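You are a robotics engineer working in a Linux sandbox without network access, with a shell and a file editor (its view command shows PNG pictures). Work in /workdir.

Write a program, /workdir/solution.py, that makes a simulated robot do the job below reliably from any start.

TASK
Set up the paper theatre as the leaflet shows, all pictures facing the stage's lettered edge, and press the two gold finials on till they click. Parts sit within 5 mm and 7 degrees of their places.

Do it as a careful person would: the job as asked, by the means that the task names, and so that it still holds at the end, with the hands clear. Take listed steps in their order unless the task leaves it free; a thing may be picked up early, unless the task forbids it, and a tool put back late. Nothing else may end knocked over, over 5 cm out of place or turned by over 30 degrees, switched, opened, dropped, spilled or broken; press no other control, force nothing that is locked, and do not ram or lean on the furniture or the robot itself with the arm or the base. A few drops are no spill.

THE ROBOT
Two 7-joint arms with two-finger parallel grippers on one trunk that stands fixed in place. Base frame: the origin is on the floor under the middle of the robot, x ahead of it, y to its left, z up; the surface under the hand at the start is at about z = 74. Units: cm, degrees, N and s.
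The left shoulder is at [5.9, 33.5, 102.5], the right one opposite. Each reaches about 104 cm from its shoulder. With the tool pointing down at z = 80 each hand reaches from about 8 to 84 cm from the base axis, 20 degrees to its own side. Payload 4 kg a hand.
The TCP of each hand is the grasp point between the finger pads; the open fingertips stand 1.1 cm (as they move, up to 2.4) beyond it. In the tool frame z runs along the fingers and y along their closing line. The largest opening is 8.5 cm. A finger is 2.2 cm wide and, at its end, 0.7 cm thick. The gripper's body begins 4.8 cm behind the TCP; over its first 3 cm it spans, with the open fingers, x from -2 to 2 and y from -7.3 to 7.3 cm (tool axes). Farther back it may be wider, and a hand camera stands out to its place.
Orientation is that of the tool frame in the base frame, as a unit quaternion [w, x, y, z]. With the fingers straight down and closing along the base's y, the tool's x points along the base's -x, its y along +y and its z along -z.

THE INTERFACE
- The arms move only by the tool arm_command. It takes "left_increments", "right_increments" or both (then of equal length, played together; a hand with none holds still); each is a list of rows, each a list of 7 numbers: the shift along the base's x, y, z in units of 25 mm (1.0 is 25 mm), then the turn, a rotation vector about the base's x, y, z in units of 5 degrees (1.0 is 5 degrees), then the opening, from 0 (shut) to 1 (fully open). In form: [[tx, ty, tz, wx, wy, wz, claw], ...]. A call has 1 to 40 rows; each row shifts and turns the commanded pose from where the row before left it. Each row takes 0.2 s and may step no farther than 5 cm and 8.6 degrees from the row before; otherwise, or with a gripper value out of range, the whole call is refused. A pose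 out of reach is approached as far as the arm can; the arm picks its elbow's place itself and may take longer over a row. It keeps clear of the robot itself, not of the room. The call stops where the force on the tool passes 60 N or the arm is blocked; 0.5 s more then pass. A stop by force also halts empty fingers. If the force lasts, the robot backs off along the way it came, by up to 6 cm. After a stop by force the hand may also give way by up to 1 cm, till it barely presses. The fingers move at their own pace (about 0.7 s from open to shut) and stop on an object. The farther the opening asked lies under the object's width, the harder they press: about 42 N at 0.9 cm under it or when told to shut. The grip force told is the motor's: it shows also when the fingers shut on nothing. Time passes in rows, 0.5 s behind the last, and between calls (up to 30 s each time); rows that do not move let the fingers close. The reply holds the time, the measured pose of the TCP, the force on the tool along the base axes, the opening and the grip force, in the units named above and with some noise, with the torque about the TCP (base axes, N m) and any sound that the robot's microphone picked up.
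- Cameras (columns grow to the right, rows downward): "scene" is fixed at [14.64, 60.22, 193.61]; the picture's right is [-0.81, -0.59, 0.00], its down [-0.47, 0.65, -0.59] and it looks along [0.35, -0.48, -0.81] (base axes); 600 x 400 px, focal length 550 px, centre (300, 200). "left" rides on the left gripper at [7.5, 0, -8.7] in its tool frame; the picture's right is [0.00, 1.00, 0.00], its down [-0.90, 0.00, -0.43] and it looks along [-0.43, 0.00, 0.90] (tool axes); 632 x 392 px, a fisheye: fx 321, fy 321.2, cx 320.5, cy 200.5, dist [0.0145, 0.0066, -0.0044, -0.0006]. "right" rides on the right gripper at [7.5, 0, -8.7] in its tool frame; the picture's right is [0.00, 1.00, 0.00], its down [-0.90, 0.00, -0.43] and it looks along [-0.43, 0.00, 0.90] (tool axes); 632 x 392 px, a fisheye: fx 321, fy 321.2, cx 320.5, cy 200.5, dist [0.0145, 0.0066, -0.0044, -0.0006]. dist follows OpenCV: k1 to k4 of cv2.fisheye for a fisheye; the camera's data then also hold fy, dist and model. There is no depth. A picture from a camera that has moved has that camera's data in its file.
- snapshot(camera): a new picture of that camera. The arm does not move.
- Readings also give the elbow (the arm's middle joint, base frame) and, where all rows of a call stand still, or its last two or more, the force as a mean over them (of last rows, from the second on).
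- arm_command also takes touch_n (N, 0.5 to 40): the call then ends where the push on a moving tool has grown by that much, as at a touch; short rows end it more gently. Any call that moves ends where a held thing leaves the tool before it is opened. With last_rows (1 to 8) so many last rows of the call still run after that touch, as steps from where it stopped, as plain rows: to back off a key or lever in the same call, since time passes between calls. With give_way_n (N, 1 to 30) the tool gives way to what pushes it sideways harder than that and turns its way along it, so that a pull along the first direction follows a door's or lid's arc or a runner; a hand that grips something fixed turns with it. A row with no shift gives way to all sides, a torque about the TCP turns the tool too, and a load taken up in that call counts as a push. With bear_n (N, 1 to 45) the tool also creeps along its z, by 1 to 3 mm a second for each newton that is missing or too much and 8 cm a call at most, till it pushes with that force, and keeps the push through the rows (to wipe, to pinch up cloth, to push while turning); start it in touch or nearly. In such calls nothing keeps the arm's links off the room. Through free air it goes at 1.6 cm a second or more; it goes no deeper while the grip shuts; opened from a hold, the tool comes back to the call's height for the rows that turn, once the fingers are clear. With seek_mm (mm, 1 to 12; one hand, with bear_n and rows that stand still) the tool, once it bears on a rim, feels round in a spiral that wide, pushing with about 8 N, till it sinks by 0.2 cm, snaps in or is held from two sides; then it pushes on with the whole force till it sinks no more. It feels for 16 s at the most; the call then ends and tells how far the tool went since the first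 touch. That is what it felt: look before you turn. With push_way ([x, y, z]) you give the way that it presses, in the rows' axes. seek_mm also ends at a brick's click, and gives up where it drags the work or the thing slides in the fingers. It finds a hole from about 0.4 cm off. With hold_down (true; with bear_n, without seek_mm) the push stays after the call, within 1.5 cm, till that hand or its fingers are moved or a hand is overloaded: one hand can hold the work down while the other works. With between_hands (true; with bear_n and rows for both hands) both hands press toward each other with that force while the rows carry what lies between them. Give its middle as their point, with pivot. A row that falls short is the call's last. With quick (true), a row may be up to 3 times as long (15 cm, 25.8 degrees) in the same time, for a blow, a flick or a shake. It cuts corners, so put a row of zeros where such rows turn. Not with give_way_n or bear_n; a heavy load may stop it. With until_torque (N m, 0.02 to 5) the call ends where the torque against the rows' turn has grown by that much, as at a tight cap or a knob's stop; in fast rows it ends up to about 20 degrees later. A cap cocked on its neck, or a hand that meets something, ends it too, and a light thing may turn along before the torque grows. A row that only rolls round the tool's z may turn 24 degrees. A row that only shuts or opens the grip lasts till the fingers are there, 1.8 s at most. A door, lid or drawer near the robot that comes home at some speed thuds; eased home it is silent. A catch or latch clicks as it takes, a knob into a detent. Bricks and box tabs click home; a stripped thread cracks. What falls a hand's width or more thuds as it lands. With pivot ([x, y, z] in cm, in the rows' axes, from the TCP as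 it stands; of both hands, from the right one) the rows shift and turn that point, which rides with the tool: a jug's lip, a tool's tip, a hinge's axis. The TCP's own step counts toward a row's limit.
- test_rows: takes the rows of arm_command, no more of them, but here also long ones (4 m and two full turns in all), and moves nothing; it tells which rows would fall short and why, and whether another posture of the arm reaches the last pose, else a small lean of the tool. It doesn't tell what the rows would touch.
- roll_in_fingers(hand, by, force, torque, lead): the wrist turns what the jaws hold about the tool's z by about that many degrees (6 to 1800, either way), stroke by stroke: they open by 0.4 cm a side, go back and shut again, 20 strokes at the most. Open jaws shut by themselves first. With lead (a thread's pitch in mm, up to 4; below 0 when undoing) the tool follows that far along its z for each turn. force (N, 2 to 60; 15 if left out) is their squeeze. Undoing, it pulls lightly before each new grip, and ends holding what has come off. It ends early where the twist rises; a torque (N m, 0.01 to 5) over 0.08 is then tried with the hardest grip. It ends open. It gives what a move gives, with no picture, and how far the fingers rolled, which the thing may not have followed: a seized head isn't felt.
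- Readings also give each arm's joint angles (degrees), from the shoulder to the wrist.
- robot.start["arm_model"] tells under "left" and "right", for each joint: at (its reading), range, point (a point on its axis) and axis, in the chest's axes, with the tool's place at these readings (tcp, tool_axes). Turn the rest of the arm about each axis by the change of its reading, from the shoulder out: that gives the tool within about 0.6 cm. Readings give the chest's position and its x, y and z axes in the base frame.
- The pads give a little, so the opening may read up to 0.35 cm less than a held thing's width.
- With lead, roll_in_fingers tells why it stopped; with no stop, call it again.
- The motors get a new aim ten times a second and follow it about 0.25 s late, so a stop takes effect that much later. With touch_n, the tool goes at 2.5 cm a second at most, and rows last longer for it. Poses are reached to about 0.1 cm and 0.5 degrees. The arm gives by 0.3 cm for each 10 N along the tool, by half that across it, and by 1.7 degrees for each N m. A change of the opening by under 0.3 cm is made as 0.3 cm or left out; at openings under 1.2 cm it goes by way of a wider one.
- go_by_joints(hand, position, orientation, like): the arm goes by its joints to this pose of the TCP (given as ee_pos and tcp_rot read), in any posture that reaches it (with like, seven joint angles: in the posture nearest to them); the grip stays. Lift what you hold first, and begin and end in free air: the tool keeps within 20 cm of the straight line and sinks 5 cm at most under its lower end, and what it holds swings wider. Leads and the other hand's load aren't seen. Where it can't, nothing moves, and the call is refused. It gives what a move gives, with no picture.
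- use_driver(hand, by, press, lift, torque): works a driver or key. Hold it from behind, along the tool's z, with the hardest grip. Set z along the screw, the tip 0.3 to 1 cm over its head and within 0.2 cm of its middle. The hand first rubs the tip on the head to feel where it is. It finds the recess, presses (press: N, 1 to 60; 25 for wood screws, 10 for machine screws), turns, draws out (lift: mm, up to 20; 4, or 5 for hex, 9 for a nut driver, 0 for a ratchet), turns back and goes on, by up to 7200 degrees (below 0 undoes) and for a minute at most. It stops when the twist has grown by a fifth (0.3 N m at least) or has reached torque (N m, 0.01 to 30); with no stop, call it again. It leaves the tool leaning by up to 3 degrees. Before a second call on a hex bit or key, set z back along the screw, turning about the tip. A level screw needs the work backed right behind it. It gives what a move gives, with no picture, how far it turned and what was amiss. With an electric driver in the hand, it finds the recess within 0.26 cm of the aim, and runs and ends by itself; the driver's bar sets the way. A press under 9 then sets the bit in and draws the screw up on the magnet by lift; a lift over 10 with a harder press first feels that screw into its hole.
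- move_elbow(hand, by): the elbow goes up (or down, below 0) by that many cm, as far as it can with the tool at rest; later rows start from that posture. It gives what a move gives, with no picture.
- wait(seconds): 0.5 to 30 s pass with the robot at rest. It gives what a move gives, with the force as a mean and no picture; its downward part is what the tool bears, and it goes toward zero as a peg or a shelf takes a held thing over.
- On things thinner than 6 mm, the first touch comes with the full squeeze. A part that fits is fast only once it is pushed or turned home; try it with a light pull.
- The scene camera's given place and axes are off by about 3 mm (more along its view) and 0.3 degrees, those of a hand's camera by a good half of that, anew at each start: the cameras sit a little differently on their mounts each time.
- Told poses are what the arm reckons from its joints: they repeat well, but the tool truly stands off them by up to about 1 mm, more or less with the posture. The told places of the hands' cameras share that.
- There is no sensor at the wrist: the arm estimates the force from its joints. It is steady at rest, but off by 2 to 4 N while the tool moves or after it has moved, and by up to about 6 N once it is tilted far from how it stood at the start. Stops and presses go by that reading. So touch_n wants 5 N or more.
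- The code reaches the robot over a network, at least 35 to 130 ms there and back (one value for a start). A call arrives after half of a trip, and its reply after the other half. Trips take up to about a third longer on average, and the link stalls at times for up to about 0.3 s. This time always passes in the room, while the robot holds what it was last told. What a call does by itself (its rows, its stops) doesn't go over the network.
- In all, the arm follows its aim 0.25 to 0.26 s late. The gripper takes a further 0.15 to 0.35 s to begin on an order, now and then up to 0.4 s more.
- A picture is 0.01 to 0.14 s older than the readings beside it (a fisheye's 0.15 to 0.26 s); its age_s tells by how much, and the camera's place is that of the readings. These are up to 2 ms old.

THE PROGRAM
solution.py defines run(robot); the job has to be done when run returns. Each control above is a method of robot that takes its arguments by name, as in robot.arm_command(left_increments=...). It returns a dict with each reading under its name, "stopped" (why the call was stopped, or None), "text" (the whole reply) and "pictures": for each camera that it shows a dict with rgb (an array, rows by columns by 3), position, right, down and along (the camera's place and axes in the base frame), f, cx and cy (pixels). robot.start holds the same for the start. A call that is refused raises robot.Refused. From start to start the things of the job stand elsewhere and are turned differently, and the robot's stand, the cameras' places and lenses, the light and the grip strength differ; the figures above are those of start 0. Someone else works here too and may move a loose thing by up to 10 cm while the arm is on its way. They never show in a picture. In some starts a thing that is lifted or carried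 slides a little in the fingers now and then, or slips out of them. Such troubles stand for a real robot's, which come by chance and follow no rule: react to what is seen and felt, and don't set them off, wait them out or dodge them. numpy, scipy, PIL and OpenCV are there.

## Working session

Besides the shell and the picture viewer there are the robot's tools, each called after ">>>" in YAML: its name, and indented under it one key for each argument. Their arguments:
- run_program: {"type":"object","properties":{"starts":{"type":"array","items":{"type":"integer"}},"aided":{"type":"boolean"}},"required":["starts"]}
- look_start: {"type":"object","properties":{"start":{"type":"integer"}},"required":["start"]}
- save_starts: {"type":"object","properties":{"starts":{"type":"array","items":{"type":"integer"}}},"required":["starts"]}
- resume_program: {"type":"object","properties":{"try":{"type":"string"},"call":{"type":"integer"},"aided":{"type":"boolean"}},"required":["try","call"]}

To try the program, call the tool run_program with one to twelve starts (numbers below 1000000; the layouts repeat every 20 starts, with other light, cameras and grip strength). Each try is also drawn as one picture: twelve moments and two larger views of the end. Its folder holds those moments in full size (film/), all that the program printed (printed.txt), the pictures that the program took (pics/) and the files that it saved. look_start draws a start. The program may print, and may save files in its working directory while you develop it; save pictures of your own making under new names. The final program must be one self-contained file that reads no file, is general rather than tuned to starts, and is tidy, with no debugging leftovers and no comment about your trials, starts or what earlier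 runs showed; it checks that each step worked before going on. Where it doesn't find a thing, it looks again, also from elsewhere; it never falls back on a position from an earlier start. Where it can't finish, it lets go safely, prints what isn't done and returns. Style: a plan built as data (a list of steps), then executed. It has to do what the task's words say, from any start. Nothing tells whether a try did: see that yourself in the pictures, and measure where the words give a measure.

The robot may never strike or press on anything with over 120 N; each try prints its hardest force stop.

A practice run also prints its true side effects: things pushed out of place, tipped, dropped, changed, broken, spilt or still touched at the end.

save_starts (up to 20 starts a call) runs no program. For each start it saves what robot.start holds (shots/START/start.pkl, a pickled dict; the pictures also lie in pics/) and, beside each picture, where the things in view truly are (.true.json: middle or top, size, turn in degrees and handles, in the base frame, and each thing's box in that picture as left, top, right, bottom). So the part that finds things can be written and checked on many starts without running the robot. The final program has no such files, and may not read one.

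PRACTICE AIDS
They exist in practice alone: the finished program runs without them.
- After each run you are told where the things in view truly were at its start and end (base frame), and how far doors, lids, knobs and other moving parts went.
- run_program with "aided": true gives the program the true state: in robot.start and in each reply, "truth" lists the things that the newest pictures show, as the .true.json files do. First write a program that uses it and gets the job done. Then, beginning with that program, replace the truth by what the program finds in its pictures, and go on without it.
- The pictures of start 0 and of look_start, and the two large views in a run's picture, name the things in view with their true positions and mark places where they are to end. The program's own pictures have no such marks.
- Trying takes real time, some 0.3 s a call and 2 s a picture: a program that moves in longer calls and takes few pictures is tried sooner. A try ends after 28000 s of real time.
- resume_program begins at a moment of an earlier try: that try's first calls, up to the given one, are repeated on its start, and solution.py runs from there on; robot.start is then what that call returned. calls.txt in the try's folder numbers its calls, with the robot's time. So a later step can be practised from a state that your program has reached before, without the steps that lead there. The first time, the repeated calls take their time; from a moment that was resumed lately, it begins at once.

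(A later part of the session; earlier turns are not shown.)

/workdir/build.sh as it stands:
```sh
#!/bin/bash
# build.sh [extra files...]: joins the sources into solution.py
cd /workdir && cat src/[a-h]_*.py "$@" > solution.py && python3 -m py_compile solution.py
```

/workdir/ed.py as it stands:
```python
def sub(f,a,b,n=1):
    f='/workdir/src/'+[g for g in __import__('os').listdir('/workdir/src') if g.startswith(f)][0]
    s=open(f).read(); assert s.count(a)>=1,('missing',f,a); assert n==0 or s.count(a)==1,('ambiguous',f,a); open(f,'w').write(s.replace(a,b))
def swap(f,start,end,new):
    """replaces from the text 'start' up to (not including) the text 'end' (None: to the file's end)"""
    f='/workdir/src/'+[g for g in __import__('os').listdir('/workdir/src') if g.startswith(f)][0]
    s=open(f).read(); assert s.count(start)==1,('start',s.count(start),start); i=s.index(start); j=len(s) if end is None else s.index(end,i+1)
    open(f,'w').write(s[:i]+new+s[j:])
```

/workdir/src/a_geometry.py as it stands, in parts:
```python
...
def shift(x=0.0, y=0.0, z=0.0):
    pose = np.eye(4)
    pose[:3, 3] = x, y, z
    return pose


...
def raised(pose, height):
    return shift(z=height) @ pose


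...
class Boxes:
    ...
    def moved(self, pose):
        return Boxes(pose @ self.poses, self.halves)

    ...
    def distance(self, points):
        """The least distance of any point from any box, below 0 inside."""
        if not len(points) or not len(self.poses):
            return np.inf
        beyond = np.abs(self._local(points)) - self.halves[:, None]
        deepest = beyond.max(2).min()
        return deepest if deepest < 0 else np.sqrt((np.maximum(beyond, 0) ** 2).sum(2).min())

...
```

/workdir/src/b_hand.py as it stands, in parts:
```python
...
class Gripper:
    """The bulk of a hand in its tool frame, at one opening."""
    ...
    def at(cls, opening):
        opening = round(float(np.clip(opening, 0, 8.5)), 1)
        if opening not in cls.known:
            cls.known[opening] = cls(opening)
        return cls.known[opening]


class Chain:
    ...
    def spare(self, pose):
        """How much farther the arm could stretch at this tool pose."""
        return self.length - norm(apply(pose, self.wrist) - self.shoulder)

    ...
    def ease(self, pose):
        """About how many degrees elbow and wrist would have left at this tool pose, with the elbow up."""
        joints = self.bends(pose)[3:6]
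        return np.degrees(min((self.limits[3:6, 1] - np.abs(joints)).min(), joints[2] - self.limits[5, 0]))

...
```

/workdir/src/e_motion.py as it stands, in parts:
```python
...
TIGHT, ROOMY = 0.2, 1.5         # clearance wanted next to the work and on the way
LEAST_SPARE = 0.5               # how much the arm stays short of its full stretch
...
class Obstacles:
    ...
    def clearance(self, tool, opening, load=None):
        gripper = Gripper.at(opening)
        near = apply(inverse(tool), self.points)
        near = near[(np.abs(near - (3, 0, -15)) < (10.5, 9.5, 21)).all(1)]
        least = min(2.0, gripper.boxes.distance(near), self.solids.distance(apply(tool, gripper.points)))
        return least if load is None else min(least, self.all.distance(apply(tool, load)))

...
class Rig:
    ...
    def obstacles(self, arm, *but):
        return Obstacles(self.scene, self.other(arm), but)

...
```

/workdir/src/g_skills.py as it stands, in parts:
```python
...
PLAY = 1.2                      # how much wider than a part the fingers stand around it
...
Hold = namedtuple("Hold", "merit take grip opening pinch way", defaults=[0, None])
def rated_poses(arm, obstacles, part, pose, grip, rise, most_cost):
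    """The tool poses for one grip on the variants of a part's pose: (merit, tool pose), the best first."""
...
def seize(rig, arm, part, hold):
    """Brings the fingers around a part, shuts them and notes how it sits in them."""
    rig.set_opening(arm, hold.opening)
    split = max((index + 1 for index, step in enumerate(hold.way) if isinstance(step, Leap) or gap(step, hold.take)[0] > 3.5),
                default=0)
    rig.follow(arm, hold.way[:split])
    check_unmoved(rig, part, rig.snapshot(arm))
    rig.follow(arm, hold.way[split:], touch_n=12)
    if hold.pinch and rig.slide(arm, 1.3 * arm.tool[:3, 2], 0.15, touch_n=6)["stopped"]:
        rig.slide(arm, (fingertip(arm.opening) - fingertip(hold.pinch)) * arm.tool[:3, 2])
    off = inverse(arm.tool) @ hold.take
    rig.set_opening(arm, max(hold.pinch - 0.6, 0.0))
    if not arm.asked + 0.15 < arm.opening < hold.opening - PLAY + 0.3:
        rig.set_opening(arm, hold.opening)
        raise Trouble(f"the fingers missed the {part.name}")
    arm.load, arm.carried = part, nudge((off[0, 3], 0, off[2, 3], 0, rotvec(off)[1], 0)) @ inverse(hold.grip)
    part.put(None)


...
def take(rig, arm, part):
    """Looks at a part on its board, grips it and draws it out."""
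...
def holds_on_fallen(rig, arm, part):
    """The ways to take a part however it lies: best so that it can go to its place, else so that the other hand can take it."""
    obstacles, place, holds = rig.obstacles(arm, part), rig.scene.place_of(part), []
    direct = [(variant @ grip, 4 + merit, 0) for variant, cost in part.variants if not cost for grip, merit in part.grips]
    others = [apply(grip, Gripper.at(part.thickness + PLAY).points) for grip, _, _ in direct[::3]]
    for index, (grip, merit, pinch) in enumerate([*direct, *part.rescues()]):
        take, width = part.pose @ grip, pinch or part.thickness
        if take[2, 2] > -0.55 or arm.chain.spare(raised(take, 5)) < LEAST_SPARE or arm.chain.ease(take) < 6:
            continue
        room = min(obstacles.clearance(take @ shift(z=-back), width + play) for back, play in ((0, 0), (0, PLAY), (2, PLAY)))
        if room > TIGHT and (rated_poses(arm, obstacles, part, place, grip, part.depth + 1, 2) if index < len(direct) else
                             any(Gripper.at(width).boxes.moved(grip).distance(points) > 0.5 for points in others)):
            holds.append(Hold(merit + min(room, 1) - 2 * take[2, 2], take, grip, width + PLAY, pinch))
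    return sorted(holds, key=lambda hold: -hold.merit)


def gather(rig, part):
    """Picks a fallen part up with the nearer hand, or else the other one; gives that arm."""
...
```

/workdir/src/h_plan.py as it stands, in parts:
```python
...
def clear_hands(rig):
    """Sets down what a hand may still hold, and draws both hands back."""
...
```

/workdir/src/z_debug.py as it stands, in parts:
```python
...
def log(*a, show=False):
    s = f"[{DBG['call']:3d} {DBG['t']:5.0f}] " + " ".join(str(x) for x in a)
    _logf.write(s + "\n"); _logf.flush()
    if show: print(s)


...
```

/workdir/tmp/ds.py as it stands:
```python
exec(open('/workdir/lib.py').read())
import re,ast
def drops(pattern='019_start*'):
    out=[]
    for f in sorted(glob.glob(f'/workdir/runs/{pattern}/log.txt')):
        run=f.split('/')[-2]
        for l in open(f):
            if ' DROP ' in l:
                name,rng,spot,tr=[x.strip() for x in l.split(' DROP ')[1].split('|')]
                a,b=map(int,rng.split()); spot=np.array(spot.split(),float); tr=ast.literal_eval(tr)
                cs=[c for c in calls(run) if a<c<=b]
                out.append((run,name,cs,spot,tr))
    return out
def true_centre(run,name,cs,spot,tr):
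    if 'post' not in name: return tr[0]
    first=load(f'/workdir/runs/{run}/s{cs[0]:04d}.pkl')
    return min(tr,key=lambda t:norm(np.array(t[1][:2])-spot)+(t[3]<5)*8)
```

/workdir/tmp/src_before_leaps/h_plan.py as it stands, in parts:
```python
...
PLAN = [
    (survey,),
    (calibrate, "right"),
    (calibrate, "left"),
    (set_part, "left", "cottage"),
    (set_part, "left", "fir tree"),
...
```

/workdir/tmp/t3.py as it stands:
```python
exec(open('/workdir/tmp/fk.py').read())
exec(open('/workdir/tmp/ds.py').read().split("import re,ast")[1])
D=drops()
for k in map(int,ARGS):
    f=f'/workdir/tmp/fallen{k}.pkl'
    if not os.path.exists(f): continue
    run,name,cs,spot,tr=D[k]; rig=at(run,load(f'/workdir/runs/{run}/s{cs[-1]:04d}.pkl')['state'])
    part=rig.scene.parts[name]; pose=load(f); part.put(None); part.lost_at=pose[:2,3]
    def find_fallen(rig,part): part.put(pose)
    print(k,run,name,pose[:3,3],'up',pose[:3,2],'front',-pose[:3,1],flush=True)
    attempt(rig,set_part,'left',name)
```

```bash
cd /workdir && cat > tmp/e.py <<'EOF'
from ed import *
swap('g','        if take[2, 2] > -0.55 or','    return sorted(holds, key=lambda hold: -hold.merit)\n\n\ndef gather','''        if take[2, 2] > 0.1 or arm.chain.spare(raised(take, 5)) < LEAST_SPARE or arm.chain.ease(take) < 6:
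            continue
        room = min(obstacles.clearance(take @ shift(z=-back), width + play) for back, play in ((0, 0), (0, PLAY), (2, PLAY)))
        if room < TIGHT:
            continue
        if index < len(direct):
            freedom = 2.0 * bool(rated_poses(arm, obstacles, part, place, grip, part.depth + 1, 2))
        else:
            freedom = min(np.median([Gripper.at(width).boxes.moved(grip).distance(points) for points in others]), 2.0)
        if freedom > 0.4:
            holds.append(Hold(merit + min(room, 1) + freedom - 2 * take[2, 2], take, grip, width + PLAY, pinch))
''')
EOF
PYTHONPATH=$PYTHONPATH:/workdir python3 tmp/e.py;  export OMP_NUM_THREADS=1; (timeout 560 python3 tmp/t3.py 0 1 2 3 4 5 6 7 8 12 14 15 17 18 19 20 21 > tmp/o1.txt 2>&1 &  timeout 560 python3 tmp/t3.py 22 23 26 27 28 30 32 33 34 35 36 37 38 39 41 42 > tmp/o2.txt 2>&1; wait; cat tmp/o1.txt tmp/o2.txt | grep -v seize | paste - - | awk '{print $1,$3,$0}' | sed 's/ 019_.*\t//; s/  */ /g' | cut -c1-130 | paste - - -; grep -A4 "^7 \|^23 " tmp/o1.txt tmp/o2.txt | grep seize)
```

```text
0 cottage 0 OK robot 82 cpu 5	1 fir 1 OK robot 79 cpu 6	2 apple 2 OK robot 78 cpu 7
3 tulip 3 OK robot 79 cpu 7	4 sunflower 4 OK robot 75 cpu 10	5 toadstool 5 OK robot 47 cpu 5
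6 first 6 OK robot 70 cpu 6	7 second 7 OK robot 109 cpu 10	8 arch 8 OK robot 56 cpu 3
12 tulip 12 OK robot 79 cpu 6	14 first 14 OK robot 64 cpu 9	15 second 15 OK robot 61 cpu 16
17 fir 17 OK robot 78 cpu 6	18 apple 18 OK robot 62 cpu 9	19 tulip 19 OK robot 85 cpu 7
20 pink 20 OK robot 60 cpu 10	21 toadstool 21 OK robot 71 cpu 8	22 first 22 OK robot 79 cpu 4
23 second 23 OK robot 122 cpu 11	26 fir 26 OK robot 53 cpu 4	27 tulip 27 OK robot 47 cpu 4
28 pink 28 OK robot 80 cpu 8	30 first 30 OK robot 57 cpu 6	32 apple 32 OK robot 45 cpu 4
33 pink 33 OK robot 100 cpu 7	34 toadstool 34 OK robot 57 cpu 4	35 first 35 OK robot 66 cpu 8
36 second 36 OK robot 78 cpu 6	37 arch 37 OK robot 46 cpu 4	38 cottage 38 OK robot 54 cpu 3
39 fir 39 OK robot 76 cpu 14	41 first 41 OK robot 46 cpu 7	42 arch 42 OK robot 38 cpu 4
tmp/o1.txt-     seize right [ 49.7 -26.6  78.4 -54.5  -0.1   1.8] pinch 1.4 merit 4.1 grip [  0.    2.2   7.   90.  -90.    0. ]
tmp/o1.txt-     seize left [ 40.    0.4 101.3  28.1  40.9   7.4] pinch 1.4 merit 2.3 grip [   2.     0.5   10.8 -165.    70.     0. ]
tmp/o1.txt-     seize right [  39.8   -0.8  102.2 -100.     0.    -0. ] pinch 0 merit 6.2 grip [-0.   0.  15.5 -0.   0.   0. ]
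tmp/o2.txt-     seize right [ 67.6 -32.4  78.5 -50.4  -0.3   0. ] pinch 1.4 merit 4.2 grip [  0.    2.2   7.   90.  -90.    0. ]
tmp/o2.txt-     seize left [  39.2    2.4  100.4 -124.1   67.8   20.7] pinch 1.4 merit 2.9 grip [-1.6 -1.6 10.  45.  90.   0. ]
tmp/o2.txt-     seize right [ 39.8  -0.9 102.5 -50.    0.    0. ] pinch 0 merit 6.9 grip [-0.   0.  15.5 -0.   0.   0. ]
```

```bash
cd /workdir
./build.sh src/z_debug.py
```

```text
(no output)
```

>>> run_program:
  starts: [104,107,108,109,114,117]
  aided: true

```text
start 104: the program ran to its end; ended at 776 s after 265 calls; force stops 0; side effects: none; picture: runs/021_start104/film.png
truly, at the start (base frame, cm): theatre stage middle [62.8, 3.2, 75.5], turned 162.0 degrees; sky backdrop cut-out middle [75.4, 35.9, 82.6], turned -90.0 degrees; apple tree cut-out middle [66.4, -21.7, 80.7], turned -100.0 degrees; cottage cut-out middle [67.4, 29.4, 79.5], turned -90.0 degrees; fir tree cut-out middle [67.4, 40.4, 80.8], turned -90.0 degrees; pink flower cut-out middle [58.2, -20.2, 78.9], turned -100.0 degrees; sunflower cut-out middle [60.4, 38.9, 78.9], turned -90.0 degrees; tulip cut-out middle [60.4, 28.4, 78.8], turned -90.0 degrees; toadstool cut-out middle [53.4, 32.0, 77.2], turned -90.0 degrees; snail cut-out middle [49.8, -18.7, 77.1], turned -100.0 degrees; theatre post middle [66.4, -30.8, 83.9], turned -100.0 degrees; theatre post middle [59.6, -29.6, 83.9], turned -100.0 degrees; theatre arch middle [54.7, -36.6, 79.1], turned 170.0 degrees; gold finial middle [52.1, -39.6, 76.6], turned 147.0 degrees; gold finial middle [62.0, -22.3, 76.6], turned 7.0 degrees; slotted scenery board middle [64.4, 35.9, 74.8], turned -90.0 degrees
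truly, at the end (base frame, cm): theatre stage middle [62.8, 3.2, 75.5], turned 162.0 degrees; sky backdrop cut-out middle [68.8, 36.4, 75.7], turned -91.0 degrees; apple tree cut-out middle [68.2, -3.2, 82.1], turned 162.0 degrees; cottage cut-out middle [61.4, -1.0, 80.9], turned 162.0 degrees; fir tree cut-out middle [54.6, 1.6, 82.2], turned 162.0 degrees; pink flower cut-out middle [58.2, -20.2, 78.9], turned -100.0 degrees; sunflower cut-out middle [60.5, 38.9, 78.9], turned -91.0 degrees; tulip cut-out middle [60.4, 28.4, 78.8], turned -90.0 degrees; toadstool cut-out middle [53.4, 32.0, 77.2], turned -90.0 degrees; snail cut-out middle [49.8, -18.7, 77.1], turned -100.0 degrees; theatre post middle [66.4, -30.8, 83.9], turned -100.0 degrees; theatre post middle [59.6, -29.6, 83.9], turned -100.0 degrees; theatre arch middle [54.7, -36.6, 79.1], turned 170.0 degrees; gold finial middle [52.1, -39.6, 76.6], turned 147.0 degrees; gold finial middle [62.0, -22.3, 76.6], turned 7.0 degrees; arch parts board middle [56.2, -28.5, 75.4], turned -100.0 degrees
Trouble: the apple tree won't go into its place.
Trouble: the backdrop slipped out of the fingers.
Trouble: no hand finds a grip on the fallen backdrop.
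Trouble: no hand finds a grip on the fallen backdrop.
Trouble: no hand finds a grip on the fallen backdrop.
Trouble: no hand finds a grip on the fallen backdrop.
Trouble: no hand finds a grip on the fallen backdrop.
Not done: set the backdrop; set the tulip; set the sunflower; set the pink flower; set the toadstool; set the snail; set the first post; set the second post; see how the posts lean; set the arch; press the first finial on; press the second finial on; check the theatre.
[265   776] END cpu 85

start 107: the program ran to its end; ended at 831 s after 403 calls; force stops 0; side effects: none; picture: runs/021_start107/film.png
truly, at the start (base frame, cm): theatre stage middle [63.3, -1.9, 75.5], turned -97.0 degrees; sky backdrop cut-out middle [71.5, 32.8, 82.6], turned -89.0 degrees; apple tree cut-out middle [74.1, -24.0, 80.7], turned -90.0 degrees; cottage cut-out middle [63.6, 26.2, 79.5], turned -89.0 degrees; fir tree cut-out middle [63.5, 37.2, 80.8], turned -89.0 degrees; pink flower cut-out middle [65.8, -24.0, 78.9], turned -90.0 degrees; sunflower cut-out middle [56.5, 35.7, 78.9], turned -89.0 degrees; tulip cut-out middle [56.6, 25.2, 78.8], turned -89.0 degrees; toadstool cut-out middle [49.6, 28.6, 77.2], turned -89.0 degrees; snail cut-out middle [57.3, -24.0, 77.1], turned -90.0 degrees; theatre post middle [75.8, -33.0, 83.9], turned -90.0 degrees; theatre post middle [68.8, -33.0, 83.9], turned -90.0 degrees; theatre arch middle [65.3, -40.8, 79.1], turned -180.0 degrees; gold finial middle [74.4, -46.6, 75.2], turned -117.0 degrees; gold finial middle [52.8, -26.4, 76.6], turned 129.0 degrees; slotted scenery board middle [60.5, 32.7, 74.8], turned -89.0 degrees
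truly, at the end (base frame, cm): theatre stage middle [63.3, -1.9, 75.5], turned -97.0 degrees; sky backdrop cut-out middle [71.4, -2.9, 84.0], turned -97.0 degrees; apple tree cut-out middle [68.5, 4.7, 82.1], turned -97.0 degrees; cottage cut-out middle [67.7, -2.5, 80.9], turned -97.0 degrees; fir tree cut-out middle [66.8, -9.6, 82.2], turned -97.0 degrees; pink flower cut-out middle [63.9, 4.9, 80.3], turned -97.0 degrees; sunflower cut-out middle [62.5, -8.6, 80.3], turned -96.0 degrees; tulip cut-out middle [63.3, -1.9, 80.2], turned -97.0 degrees; toadstool cut-out middle [58.2, -5.5, 78.6], turned -97.0 degrees; snail cut-out middle [59.2, 2.8, 78.5], turned -97.0 degrees; theatre post middle [57.1, 11.4, 84.3], turned -36.0 degrees; theatre post middle [54.0, -13.4, 84.3], turned -98.0 degrees; theatre arch middle [55.5, -0.9, 93.9], turned -97.0 degrees; gold finial middle [57.1, 11.4, 93.9], turned -33.0 degrees; gold finial middle [54.0, -13.4, 93.9], turned 66.0 degrees; slotted scenery board middle [60.7, 32.7, 74.8], turned -89.0 degrees
The theatre is set up.
[403   831] END cpu 63

start 108: the program ran to its end; ended at 1234 s after 619 calls; force stops 0; side effects: none; picture: runs/021_start108/film.png
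truly, at the start (base frame, cm): theatre stage middle [62.4, -1.9, 75.5], turned -12.0 degrees; sky backdrop cut-out middle [76.1, 33.2, 82.6], turned -91.0 degrees; apple tree cut-out middle [71.6, -26.6, 80.7], turned -94.0 degrees; cottage cut-out middle [68.0, 26.8, 79.5], turned -91.0 degrees; fir tree cut-out middle [68.2, 37.8, 80.8], turned -91.0 degrees; pink flower cut-out middle [63.3, -25.9, 78.9], turned -94.0 degrees; sunflower cut-out middle [61.2, 36.5, 78.9], turned -91.0 degrees; tulip cut-out middle [61.0, 26.0, 78.8], turned -91.0 degrees; toadstool cut-out middle [54.0, 29.6, 77.2], turned -91.0 degrees; snail cut-out middle [54.8, -25.3, 77.1], turned -94.0 degrees; theatre post middle [72.5, -35.7, 83.9], turned -94.0 degrees; theatre post middle [65.6, -35.2, 83.9], turned -94.0 degrees; theatre arch middle [61.5, -42.7, 79.1], turned 176.0 degrees; gold finial middle [49.6, -46.5, 76.7], turned -117.0 degrees; gold finial middle [59.5, -18.5, 75.3], turned 98.0 degrees; slotted scenery board middle [65.1, 33.4, 74.8], turned -91.0 degrees
truly, at the end (base frame, cm): theatre stage middle [62.4, -1.9, 75.5], turned -12.0 degrees; sky backdrop cut-out middle [64.1, 6.1, 84.0], turned -12.0 degrees; apple tree cut-out middle [56.2, 3.8, 82.1], turned -12.0 degrees; cottage cut-out middle [63.2, 2.2, 80.9], turned -12.0 degrees; fir tree cut-out middle [70.3, 0.9, 82.2], turned -12.0 degrees; pink flower cut-out middle [55.7, -0.7, 80.3], turned -12.0 degrees; sunflower cut-out middle [69.0, -3.4, 80.3], turned -12.0 degrees; tulip cut-out middle [62.3, -1.9, 80.2], turned -12.0 degrees; toadstool cut-out middle [65.5, -7.3, 78.6], turned -12.0 degrees; snail cut-out middle [57.4, -5.6, 78.5], turned -11.0 degrees; theatre post middle [48.5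, -7.0, 84.3], turned -90.0 degrees; theatre post middle [73.0, -12.2, 84.3], turned -30.0 degrees; theatre arch middle [60.8, -9.5, 93.9], turned -12.0 degrees; gold finial middle [48.5, -7.0, 93.9], turned 89.0 degrees; gold finial middle [73.0, -12.1, 93.9], turned -2.0 degrees; arch parts board middle [62.1, -34.4, 75.4], turned -94.0 degrees
Trouble: the pink flower slipped out of the fingers.
Trouble: stopped (right hand): the held thing left the tool; the commanded pose is now the measured one.
Trouble: the first finial isn't where it was seen.
Trouble: the second finial isn't where it was seen.
Trouble: the second finial isn't where it was seen.
Trouble: the arch isn't seen in its place.
Trouble: the arch isn't seen in its place.
Trouble: the arch isn't seen in its place.
Trouble: the arch isn't seen in its place.
Trouble: the arch isn't seen in its place.
Trouble: the arch isn't seen in its place.
Not done: check the theatre.
[619  1234] END cpu 132

start 109: the program ran to its end; ended at 950 s after 387 calls; force stops 0; side effects: none; picture: runs/021_start109/film.png
truly, at the start (base frame, cm): theatre stage middle [59.5, -2.1, 75.5], turned 28.0 degrees; sky backdrop cut-out middle [72.4, 33.5, 82.6], turned -84.0 degrees; apple tree cut-out middle [73.0, -26.4, 80.7], turned -88.0 degrees; cottage cut-out middle [65.1, 26.1, 79.5], turned -84.0 degrees; fir tree cut-out middle [63.9, 37.1, 80.8], turned -84.0 degrees; pink flower cut-out middle [64.6, -26.7, 78.9], turned -88.0 degrees; sunflower cut-out middle [57.1, 34.8, 78.9], turned -84.0 degrees; tulip cut-out middle [58.3, 24.4, 78.8], turned -84.0 degrees; toadstool cut-out middle [50.9, 27.1, 77.2], turned -84.0 degrees; snail cut-out middle [56.1, -26.9, 77.1], turned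 -88.0 degrees; theatre post middle [74.9, -35.4, 83.9], turned -88.0 degrees; theatre post middle [67.9, -35.6, 83.9], turned -88.0 degrees; theatre arch middle [64.6, -43.5, 79.1], turned -178.0 degrees; gold finial middle [70.5, -24.0, 76.6], turned -18.0 degrees; gold finial middle [49.6, -27.5, 76.6], turned -108.0 degrees; arch parts board middle [64.4, -35.2, 75.4], turned -88.0 degrees
truly, at the end (base frame, cm): theatre stage middle [59.5, -2.1, 75.5], turned 28.0 degrees; sky backdrop cut-out middle [55.8, 5.1, 84.0], turned 28.0 degrees; apple tree cut-out middle [51.2, -1.6, 82.1], turned 28.0 degrees; cottage cut-out middle [57.5, 1.7, 80.9], turned 28.0 degrees; fir tree cut-out middle [63.9, 5.1, 82.2], turned 28.0 degrees; pink flower cut-out middle [53.6, -5.3, 80.3], turned 28.0 degrees; sunflower cut-out middle [65.6, 1.0, 80.3], turned 28.0 degrees; tulip cut-out middle [59.6, -2.3, 80.2], turned 28.0 degrees; toadstool cut-out middle [65.4, -4.3, 78.6], turned 28.0 degrees; snail cut-out middle [58.0, -8.2, 78.5], turned 28.0 degrees; theatre post middle [52.1, -14.9, 84.3], turned -92.0 degrees; theatre post middle [74.2, -3.2, 84.3], turned -93.0 degrees; theatre arch middle [63.2, -9.0, 93.9], turned 28.0 degrees; gold finial middle [38.8, -35.8, 75.0], turned -174.0 degrees; gold finial middle [74.3, -3.2, 93.9], turned -177.0 degrees; slotted scenery board middle [61.4, 32.3, 74.8], turned -84.0 degrees
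Trouble: a move was refused: it found no way there; nothing moved.
Trouble: the second finial slipped out of the fingers.
Trouble: a move was refused: it found no way there; nothing moved.
Trouble: a move was refused: it found no way there; nothing moved.
Trouble: a move was refused: it found no way there; nothing moved.
Trouble: a move was refused: it found no way there; nothing moved.
Not done: press the second finial on; check the theatre.
[381   950] END cpu 108

start 114: the program ran to its end; ended at 716 s after 358 calls; force stops 0; side effects: none; picture: runs/021_start114/film.png
truly, at the start (base frame, cm): theatre stage middle [62.1, 2.5, 75.5], turned -87.0 degrees; sky backdrop cut-out middle [70.6, 39.0, 82.6], turned -78.0 degrees; apple tree cut-out middle [73.0, -22.9, 80.7], turned -94.0 degrees; cottage cut-out middle [64.1, 31.0, 79.5], turned -78.0 degrees; fir tree cut-out middle [61.9, 41.8, 80.8], turned -78.0 degrees; pink flower cut-out middle [64.7, -22.2, 78.9], turned -94.0 degrees; sunflower cut-out middle [55.3, 38.9, 78.9], turned -78.0 degrees; tulip cut-out middle [57.4, 28.6, 78.8], turned -78.0 degrees; toadstool cut-out middle [49.9, 30.6, 77.2], turned -78.0 degrees; snail cut-out middle [56.2, -21.6, 77.1], turned -94.0 degrees; theatre post middle [74.0, -32.0, 83.9], turned -94.0 degrees; theatre post middle [67.0, -31.5, 83.9], turned -94.0 degrees; theatre arch middle [62.9, -39.0, 79.1], turned 176.0 degrees; gold finial middle [58.8, -28.6, 76.6], turned 136.0 degrees; gold finial middle [87.3, -35.3, 75.0], turned 118.0 degrees; arch parts board middle [63.5, -30.7, 75.4], turned -94.0 degrees
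truly, at the end (base frame, cm): theatre stage middle [62.1, 2.5, 75.5], turned -87.0 degrees; sky backdrop cut-out middle [70.2, 2.8, 84.0], turned -87.0 degrees; apple tree cut-out middle [66.1, 9.9, 82.1], turned -87.0 degrees; cottage cut-out middle [66.4, 2.7, 80.9], turned -87.0 degrees; fir tree cut-out middle [66.8, -4.5, 82.2], turned -87.0 degrees; pink flower cut-out middle [61.5, 9.2, 80.3], turned -87.0 degrees; sunflower cut-out middle [62.4, -4.4, 80.3], turned -87.0 degrees; tulip cut-out middle [61.9, 2.5, 80.2], turned -87.0 degrees; toadstool cut-out middle [57.7, -1.9, 78.6], turned -87.0 degrees; snail cut-out middle [57.3, 6.4, 78.5], turned -87.0 degrees; theatre post middle [53.6, 14.5, 84.3], turned -27.0 degrees; theatre post middle [54.9, -10.4, 84.3], turned -46.0 degrees; theatre arch middle [54.2, 2.0, 93.9], turned -87.0 degrees; gold finial middle [54.9, -10.4, 93.9], turned -104.0 degrees; gold finial middle [53.6, 14.6, 93.9], turned 116.0 degrees; slotted scenery board middle [60.0, 36.8, 74.8], turned -78.0 degrees
The theatre is set up.
[358   716] END cpu 57

start 117: the program ran to its end; ended at 839 s after 382 calls; force stops 0; side effects: none; picture: runs/021_start117/film.png
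truly, at the start (base frame, cm): theatre stage middle [63.8, 1.8, 75.5], turned -6.0 degrees; sky backdrop cut-out middle [75.1, 30.8, 82.6], turned -92.0 degrees; apple tree cut-out middle [68.9, -22.8, 80.7], turned -79.0 degrees; cottage cut-out middle [66.9, 24.6, 79.5], turned -92.0 degrees; fir tree cut-out middle [67.2, 35.6, 80.8], turned -92.0 degrees; pink flower cut-out middle [60.8, -24.4, 78.9], turned -79.0 degrees; sunflower cut-out middle [60.2, 34.3, 78.9], turned -92.0 degrees; tulip cut-out middle [59.9, 23.8, 78.8], turned -92.0 degrees; toadstool cut-out middle [53.0, 27.4, 77.2], turned -92.0 degrees; snail cut-out middle [52.4, -26.0, 77.1], turned -79.0 degrees; theatre post middle [72.3, -31.3, 83.9], turned -79.0 degrees; theatre post middle [65.4, -32.7, 83.9], turned -79.0 degrees; theatre arch middle [63.5, -41.0, 79.1], turned -169.0 degrees; gold finial middle [66.3, -24.5, 76.6], turned 169.0 degrees; gold finial middle [67.4, -44.1, 76.6], turned 164.0 degrees; arch parts board middle [61.9, -32.8, 75.4], turned -79.0 degrees
truly, at the end (base frame, cm): theatre stage middle [63.8, 1.8, 75.5], turned -6.0 degrees; sky backdrop cut-out middle [64.6, 9.9, 84.0], turned -6.0 degrees; apple tree cut-out middle [57.1, 6.9, 82.1], turned -6.0 degrees; cottage cut-out middle [64.2, 6.2, 80.9], turned -6.0 degrees; fir tree cut-out middle [71.4, 5.4, 82.2], turned -6.0 degrees; pink flower cut-out middle [57.0, 2.5, 80.3], turned -6.0 degrees; sunflower cut-out middle [70.5, 1.1, 80.3], turned -6.0 degrees; tulip cut-out middle [63.7, 1.8, 80.2], turned -6.0 degrees; toadstool cut-out middle [67.4, -3.2, 78.6], turned -6.0 degrees; snail cut-out middle [59.2, -2.4, 78.5], turned -6.0 degrees; theatre post middle [50.5, -4.7, 84.3], turned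 -82.0 degrees; theatre post middle [75.4, -7.3, 84.3], turned -151.0 degrees; theatre arch middle [63.0, -5.9, 93.9], turned -6.0 degrees; gold finial middle [75.4, -7.3, 93.9], turned -164.0 degrees; gold finial middle [50.5, -4.7, 93.9], turned 163.0 degrees; arch parts board middle [61.9, -32.8, 75.4], turned -79.0 degrees
Trouble: the first finial hasn't clicked.
The theatre is set up.
[382   839] END cpu 69
```

```bash
cd /workdir && cat > lg.sh <<'EOF'
#!/bin/bash
# lg.sh run from to : compact log
awk -v a=$2 -v b=$3 '{n=substr($0,2,3)+0} n>=a && n<=b' /workdir/runs/$1/log.txt | grep -v "snapshot" | sed "s/{'stopped in.*STOP/STOP/; s/  */ /g; s/\[ /[/g; s/ \]/]/g; s/E \[[^]]*\]//; s/'touch_n': /t/" | cut -c1-${4:-165}
EOF
chmod +x lg.sh; grep -n "STEP\|TROUBLE" runs/021_start104/log.txt | cut -c1-90 | head -20; grep -c "OFF" runs/021_*/log.txt; ./lg.sh 021_start104 84 135
```

```text
1:[  0     0] STEP 0 survey cpu 1
10:[  5     5] STEP 1 calibrate right cpu 5
21:[ 14    30] STEP 2 calibrate left cpu 6
32:[ 23    63] STEP 3 set_part left cottage cpu 6
80:[ 62   137] STEP 4 set_part left fir tree cpu 10
103:[ 78   168] STEP 5 set_part right apple tree cpu 12
169:[134   276] TROUBLE the apple tree won't go into its place
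175:[138   288] STEP 5 set_part right apple tree cpu 19
201:[158   334] STEP 6 set_part left backdrop cpu 21
215:[168   363] TROUBLE the backdrop slipped out of the fingers
226:[175   373] STEP 6 set_part left backdrop cpu 31
251:[189   431] TROUBLE no hand finds a grip on the fallen backdrop
260:[194   436] STEP 6 set_part left backdrop cpu 42
286:[208   517] TROUBLE no hand finds a grip on the fallen backdrop
295:[213   523] STEP 6 set_part left backdrop cpu 53
321:[227   604] TROUBLE no hand finds a grip on the fallen backdrop
330:[232   609] STEP 6 set_part left backdrop cpu 66
356:[246   690] TROUBLE no hand finds a grip on the fallen backdrop
365:[251   695] STEP 6 set_part left backdrop cpu 77
391:[265   776] TROUBLE no hand finds a grip on the fallen backdrop
runs/021_start104/log.txt:0
runs/021_start107/log.txt:1
runs/021_start108/log.txt:2
runs/021_start109/log.txt:3
runs/021_start114/log.txt:0
runs/021_start117/log.txt:0
[84 184] fit check_unmoved slab share 0.99 n 103 moved [0.04 -0. 0.] [0. 0. 0.] at [56.13 -28.54 75.6] -100.2 
[85 187] arm_ r 4 {t12} [66.35 -21.85 84.71 -100.43 -9.95 0.97] F [1.9 -1.8 4.9] op 1.52 0.1  
[86 188] arm_ r 1 [66.35 -21.85 84.71 -100.02 -9.94 1.] F [2.8 -0.4 5.1] op 0.28 38.1  
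[87 190] arm_ r 3 [66.39 -21.9 86.73 -100.02 -9.94 1.] F [-0.1 -1.5 0.7] op 0.28 38.4  
[88 191] arm_ r 3 [66.38 -21.87 90.77 -100.02 -9.94 1.] F [0.6 -0.4 1.5] op 0.28 38.5  
[89 198] go_b r 0 J [30. 54. 2. 46. 6. 73. -48.] [68.08 -3.23 90.74 161.74 -10.01 0.13] F [0.5 0.4 0.6] op 0.28 38.7  
[90 199] arm_ r 3 [68.06 -3.28 88.32 161.76 -9.98 -0.09] F [0.1 -0.2 1.1] op 0.28 38.8  
[91 199] fit track slab share 0.67 n 99 moved [0.13 0.19 0.] [0. 0. 0.01] at [62.54 2.94 77.] 161.7 
[92 201] arm_ r 4 [67.89 -3.42 87.74 161.76 -9.98 -0.09] F [1.2 0.1 2.9] op 0.28 38.0  
[93 202] arm_ r 7 {t8} [67.91 -3.37 87.33 161.76 -9.98 -0.09] F [-0.2 -0.4 3.5] op 0.28 38.5  STOP stopped in row 6 (right hand): the force on the tool changed by as
[94 204] arm_ r 18 {t12} [67.9 -3.36 87.32 161.75 -9.99 0.02] F [1. 0.3 3.5] op 0.28 38.2  STOP stopped in row 7 (right hand): the force on the tool changed by as mu
[95 206] arm_ r 2 [67.83 -3.41 88.46 161.76 -9.98 -0.09] F [0.3 0.2 1.9] op 0.28 38.6  
[96 209] arm_ r 13 [36.03 -10.06 100.98 179.88 -9.76 0.1] F [0.4 -0.5 1.5] op 0.28 39.2  
[97 210] arm_ l 1 [40. 40.06 104.99 60.26 0.06 0.1] F [-1.1 -1.5 1.2] op 8.53 0.1  
[98 214] arm_ l 10 [29.91 7.34 100.59 60.53 -39.77 0.06] F [0.4 -2.4 1.9] op 8.53 0.1  
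[99 214] fit measure apple tree share 0.97 n 127 moved [-0.04 0. -0.11] [0. 0.04 -0.] at [36.19 -10.08 90.88] 179.9 [(99, [36.2, -10.0, 96.9], 180.0, 0)]
[100 216] arm_ l 10 [40.02 40.01 105.06 59.9 -0.14 0.21] F [-1.3 -1.7 0.7] op 8.53 0.0  
[101 220] arm_ r 13 [67.84 -3.39 88.05 161.88 -9.85 -0.18] F [3.1 0.3 2.9] op 0.31 38.4  
[102 220] fit track slab share 0.88 n 129 moved [-0.06 -0.2 0.] [0. 0. 0.06] at [62.66 3.11 77.] 161.8 
[103 221] arm_ r 4 [67.96 -3.21 87.56 161.77 -9.84 -0.19] F [0.4 -0.5 3.1] op 0.31 38.6  
[104 223] arm_ r 7 {t8} [68.02 -3.22 86.75 161.87 -9.75 -0.05] F [1. -0.4 4.1] op 0.31 38.3  STOP stopped in row 7 (right hand): the force on the tool changed by as 
[105 225] arm_ r 18 {t12} [68.04 -3.2 86.75 161.87 -9.75 -0.05] F [1. -0.3 2.7] op 0.31 38.0  STOP stopped in row 7 (right hand): the force on the tool changed by as
[106 226] arm_ r 2 [67.97 -3.22 88.32 161.77 -9.84 -0.19] F [1.8 -0.4 2.] op 0.31 37.9  
[107 228] arm_ r 4 [68.1 -3.28 87.63 161.77 -9.84 -0.19] F [-0.9 -0.8 3.5] op 0.31 38.6  
[108 229] arm_ r 1 [68.11 -3.27 87.62 161.76 -9.75 -0.05] F [-1.5 -0.1 4.5] op 0.31 38.6  
[109 230] arm_ r 7 {t8} [68.13 -3.26 86.73 161.88 -10.09 -0.1] F [2.1 0.3 3.6] op 0.28 38.8  STOP stopped in row 5 (right hand): the force on the tool changed by as 
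[110 232] arm_ r 18 {t12} [68.15 -3.25 86.73 161.75 -9.99 0.02] F [1.1 0.7 3.4] op 0.28 38.4  STOP stopped in row 7 (right hand): the force on the tool changed by as
[111 233] arm_ r 2 [68.23 -3.39 88.24 161.75 -10.12 0.12] F [1.4 0.8 0.5] op 0.28 38.2  
[112 234] arm_ r 4 [67.83 -3.17 87.76 161.86 -10.46 -0.04] F [2.8 -1.5 6.2] op 0.28 38.7  
[113 235] arm_ r 1 [67.83 -3.17 87.76 161.74 -10.45 -0.05] F [4.1 -1.9 5.6] op 0.28 38.5  
[114 238] arm_ r 7 {t8} [67.82 -3.15 86.77 161.74 -10.57 -0.07] F [2.3 -0.9 3.4] op 0.28 39.0  STOP stopped in row 7 (right hand): the force on the tool changed by a
[115 240] arm_ r 18 {t12} [67.88 -3.13 86.76 161.61 -10.26 0.2] F [3. -0.1 3.2] op 0.28 39.1  STOP stopped in row 8 (right hand): the force on the tool changed by as
[116 240] arm_ r 2 [67.61 -3.15 88.29 161.49 -9.92 0.24] F [1.3 0.5 2.1] op 0.28 38.6  
[117 242] arm_ r 4 [67.98 -3.38 87.96 162.11 -9.51 -0.1] F [0.5 -1.5 9.1] op 0.31 38.1  
[118 244] arm_ r 7 {t8} [67.96 -3.28 86.7 162.26 -9.56 -0.56] F [3.1 -0.2 3.9] op 0.28 38.9  STOP stopped in row 7 (right hand): the force on the tool changed by as 
[119 246] arm_ r 18 {t12} [68. -3.32 86.69 161.81 -9.55 -0.6] F [2.1 -0.1 4.1] op 0.28 38.6  STOP stopped in row 7 (right hand): the force on the tool changed by as 
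[120 247] arm_ r 2 [67.92 -3.48 88.29 161.87 -9.86 -0.06] F [0.5 0.2 0.3] op 0.28 38.5  
[121 250] arm_ r 12 [36. -9.91 100.99 179.89 -9.98 -0.01] F [3.6 0.1 1.8] op 0.28 38.9  
[122 253] arm_ l 10 [36.25 8.46 100.74 29.88 -39.88 0.24] F [-0.2 -2.9 3.1] op 8.53 0.0  
[123 253] fit measure apple tree share 1.00 n 141 moved [-0.05 0.02 0.03] [0. 0.5 -0.] at [36.24 -9.92 90.31] 179.9 [(123, [36.2, -9.9, 96.4], 180.0, 1)]
[124 256] arm_ l 10 [40.04 40.02 105.01 59.75 -0.1 0.06] F [-2.4 -2.4 0.6] op 8.53 0.0  
[125 260] arm_ r 13 [68.01 -3.17 88.75 161.98 -9.3 0.04] F [1.3 -0.6 3.1] op 0.31 39.4  
[126 260] fit track slab share 0.86 n 130 moved [-0. -0.01 0.] [0. 0. -0.12] at [62.66 3.12 77.] 161.7 
[127 261] arm_ r 4 [67.96 -3.24 88.05 161.99 -9.28 -0.08] F [0.9 1.8 2.5] op 0.31 38.8  
[128 263] arm_ r 7 {t8} [68.04 -3.2 87.07 161.98 -9.3 0.04] F [1.1 -0.6 2.9] op 0.31 38.5  STOP stopped in row 7 (right hand): the force on the tool changed by as mu
[129 265] arm_ r 18 {t12} [68.05 -3.18 87.07 161.98 -9.3 0.04] F [0.5 -0.9 3.1] op 0.31 38.2  STOP stopped in row 8 (right hand): the force on the tool changed by as
[130 266] arm_ r 2 [68.01 -3.23 88.86 161.99 -9.28 -0.08] F [1.2 0.4 1.7] op 0.31 39.0  
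[131 270] arm_ r 12 [36.01 -10.05 101. 179.66 -9.4 -0.03] F [0.6 0.6 2.6] op 0.31 38.3  
[132 273] arm_ l 10 [30.02 7.33 100.27 59.65 -40.09 -0.08] F [-0.4 -1.3 2.] op 8.53 0.1  
[133 273] fit measure apple tree share 0.98 n 145 moved [-0.05 0.02 -0.04] [-0. 0.26 0.] at [36.19 -10.07 89.98] 179.7 [(133, [36.2, -10.0, 96.0], 180.0, 0)]
[134 276] arm_ l 10 [40.07 40.02 105.05 59.9 0.02 0.26] F [-1.3 -0.8 2.] op 8.53 0.2  
[134 276] TROUBLE the apple tree won't go into its place
[135 285] go_b r 0 J [0. 4. 6. 102. -1. 74. 126.] [39.01 -36.04 105.04 -60.26 -0.21 0.14] F [1.3 -0.1 0.7] op 0.31 38.2  
```

```bash
cd /workdir && grep -h "fit track\|mount" runs/021_start104/log.txt | head -14 | sed 's/  */ /g' | cut -c1-150; ./lg.sh 021_start104 33 44 | cut -c1-120; ./lg.sh 021_start104 160 168 | cut -c1-120; python3 -c "
import cv2,glob,numpy as np
a=[cv2.imread(glob.glob(f'runs/021_start104/o{c:04d}_slab.jpg')[0]) for c in (91,102)]
cv2.imwrite('tmp/a.png',cv2.resize(np.hstack(a),None,fx=.75,fy=.75,interpolation=cv2.INTER_AREA))"
```

```text
[ 14 30] mount [ 0.16 0.12 -0.46 0.01 -0.05 -0.04] share 0.87 n 1093 [62.66 3.12 77. ] 161.73 [(14, [62.8, 3.2, 75.5], 162.0, 0)]
[ 23 63] mount [-0.02 0.01 -0.24 -0.06 -0.05 -0.18] share 0.92 n 1154 [62.72 3.1 77. ] 161.74 [(23, [62.8, 3.2, 75.5], 162.0, 0)]
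[ 26 68] fit track slab share 0.86 n 337 moved [-0.03 0.11 0. ] [0. 0. 0.38] at [64.47 35.82 75.6 ] -90.1 
[ 35 84] fit track slab share 0.55 n 116 moved [-0.06 0.03 0. ] [0. 0. 0.56] at [62.77 3.05 77. ] 162.3 
[ 47 116] fit track slab share 0.71 n 150 moved [ 0.06 -0.01 0. ] [ 0. 0. -0.36] at [62.72 3.08 77. ] 161.9 
[ 62 137] fit track slab share 0.73 n 253 moved [-0.15 0.02 0. ] [ 0. 0. -0.19] at [62.86 3.01 77. ] 161.8 
[ 64 143] fit track slab share 0.87 n 383 moved [-0. -0.01 0. ] [ 0. 0. -0.03] at [64.46 35.82 75.6 ] -90.2 
[ 73 160] fit track slab share 0.88 n 170 moved [ 0.14 -0.02 0. ] [ 0. 0. -0.12] at [62.73 3.07 77. ] 161.6 
[ 78 168] fit track slab share 0.77 n 216 moved [ 0.01 -0.02 0. ] [0. 0. 0.07] at [62.73 3.09 77. ] 161.7 
[ 82 181] fit track slab share 0.79 n 546 moved [0.09 0.22 0. ] [0. 0. 0.25] at [ 56.13 -28.5 75.6 ] -100.2 
[ 91 199] fit track slab share 0.67 n 99 moved [0.13 0.19 0. ] [0. 0. 0.01] at [62.54 2.94 77. ] 161.7 
[102 220] fit track slab share 0.88 n 129 moved [-0.06 -0.2 0. ] [0. 0. 0.06] at [62.66 3.11 77. ] 161.8 
[126 260] fit track slab share 0.86 n 130 moved [-0. -0.01 0. ] [ 0. 0. -0.12] at [62.66 3.12 77. ] 161.7 
[142 304] fit track slab share 0.87 n 131 moved [ 0.06 -0.03 0. ] [ 0. 0. -0.01] at [62.62 3.11 77. ] 161.6 
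[33 82] go_b l 0 J [31. 55. -0. 49. 0. 76. -13.] [61.33 -1.04 88.1 161.81 0.21 0.15] F [-0.6 -1.2 1.3] op 0.28 38.5  
[34 84] arm_ l 3 [61.28 -0.98 85.7 161.94 0.1 0.13] F [-0.7 -2. 2.] op 0.28 38.3  
[35 84] fit track slab share 0.55 n 116 moved [-0.06 0.03 0.] [0. 0. 0.56] at [62.77 3.05 77.] 162.3 
[36 85] arm_ l 4 [61.44 -1.12 85.12 161.94 0.1 0.13] F [-0.7 -2.4 1.3] op 0.28 38.6  
[37 87] arm_ l 7 {t8} [61.36 -1.03 84.48 161.94 0.1 0.13] F [-0.9 -2.2 3.2] op 0.28 38.8  STOP stopped in row 6 (left ha
[38 89] arm_ l 18 {t12} [61.37 -1.05 84.49 162.05 0.13 -0.1] F [-1.7 -2. 2.4] op 0.28 38.9  STOP stopped in row 7 (left 
[39 90] arm_ l 2 [61.37 -1.07 85.87 162.05 -0. 0.] F [-1.6 -1.7 0.3] op 0.28 38.5  
[40 91] arm_ l 3 [61.43 -1.11 87.34 162.05 -0. 0.] F [-1.1 -1.9 1.5] op 0.28 38.6  
[41 100] go_b l 0 J [35. 12. -2. 100. 0. 68. 142.] [36.02 9.99 100.98 0.34 -0. -0.23] F [0.4 -2.2 1.2] op 0.28 38.3  
[42 103] arm_ r 9 [36.2 -8.44 101.59 -30.07 -40.07 -0.11] F [1.6 0.3 1.5] op 8.53 0.1  
[43 103] fit measure cottage share 0.90 n 95 moved [0.03 -0. 0.11] [0. -0.53 -0.] at [36.01 9.96 93.41] 0.3 [(43, [36.0,
[44 106] arm_ r 9 [38.92 -36.01 105. -59.75 0.14 0.21] F [1.6 -0.9 1.7] op 8.53 0.1  
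[160 346] arm_ l 1 [39.97 40.02 105.05 59.75 -0.21 -0.14] F [-0.3 -1.2 0.6] op 1.49 0.1  
[161 350] arm_ l 8 [60.58 39.82 92.37 90.04 -19.79 0.25] F [-1.6 -0.9 0.9] op 1.49 0.1  
[162 350] fit track slab share 0.82 n 309 moved [0.07 0.22 0.] [0. 0. 0.09] at [64.57 35.75 75.6] -90.0 
[162 350] fit measure backdrop share 0.89 n 264 moved [0.03 -0.06 0.01] [-0.29 -0.21 -0.14] at [75.51 35.72 74.41] -90.1
[163 354] arm_ l 10 [75.57 35.78 92.89 90. -0.41 -0.08] F [-0.8 -1.6 1.7] op 1.49 0.1  
[164 354] fit check_unmoved slab share 1.00 n 102 moved [-0.05 -0.1 0.] [0. 0. 0.] at [64.46 35.79 75.6] -90.0 
[165 357] arm_ l 4 {t12} [75.54 35.75 88.72 90. -0.16 0.32] F [0. -1.6 3.4] op 1.49 0.0  
[166 358] arm_ l 1 [75.52 35.76 88.72 89.84 -0.16 0.32] F [-0.4 -1.6 3.3] op 0.28 38.3  
[167 359] arm_ l 3 [75.58 35.77 90.74 90. -0.08 0.24] F [0.7 -1.7 0.4] op 0.28 38.6  
[168 363] arm_ l 9 [74.21 35.74 106.88 89.9 0.25 -7.7] F [-0.7 -2.4 2.1] op 0.0 35.2  {'heard': 'thud'} STOP stopped in 
[168 363] TROUBLE the backdrop slipped out of the fingers
```

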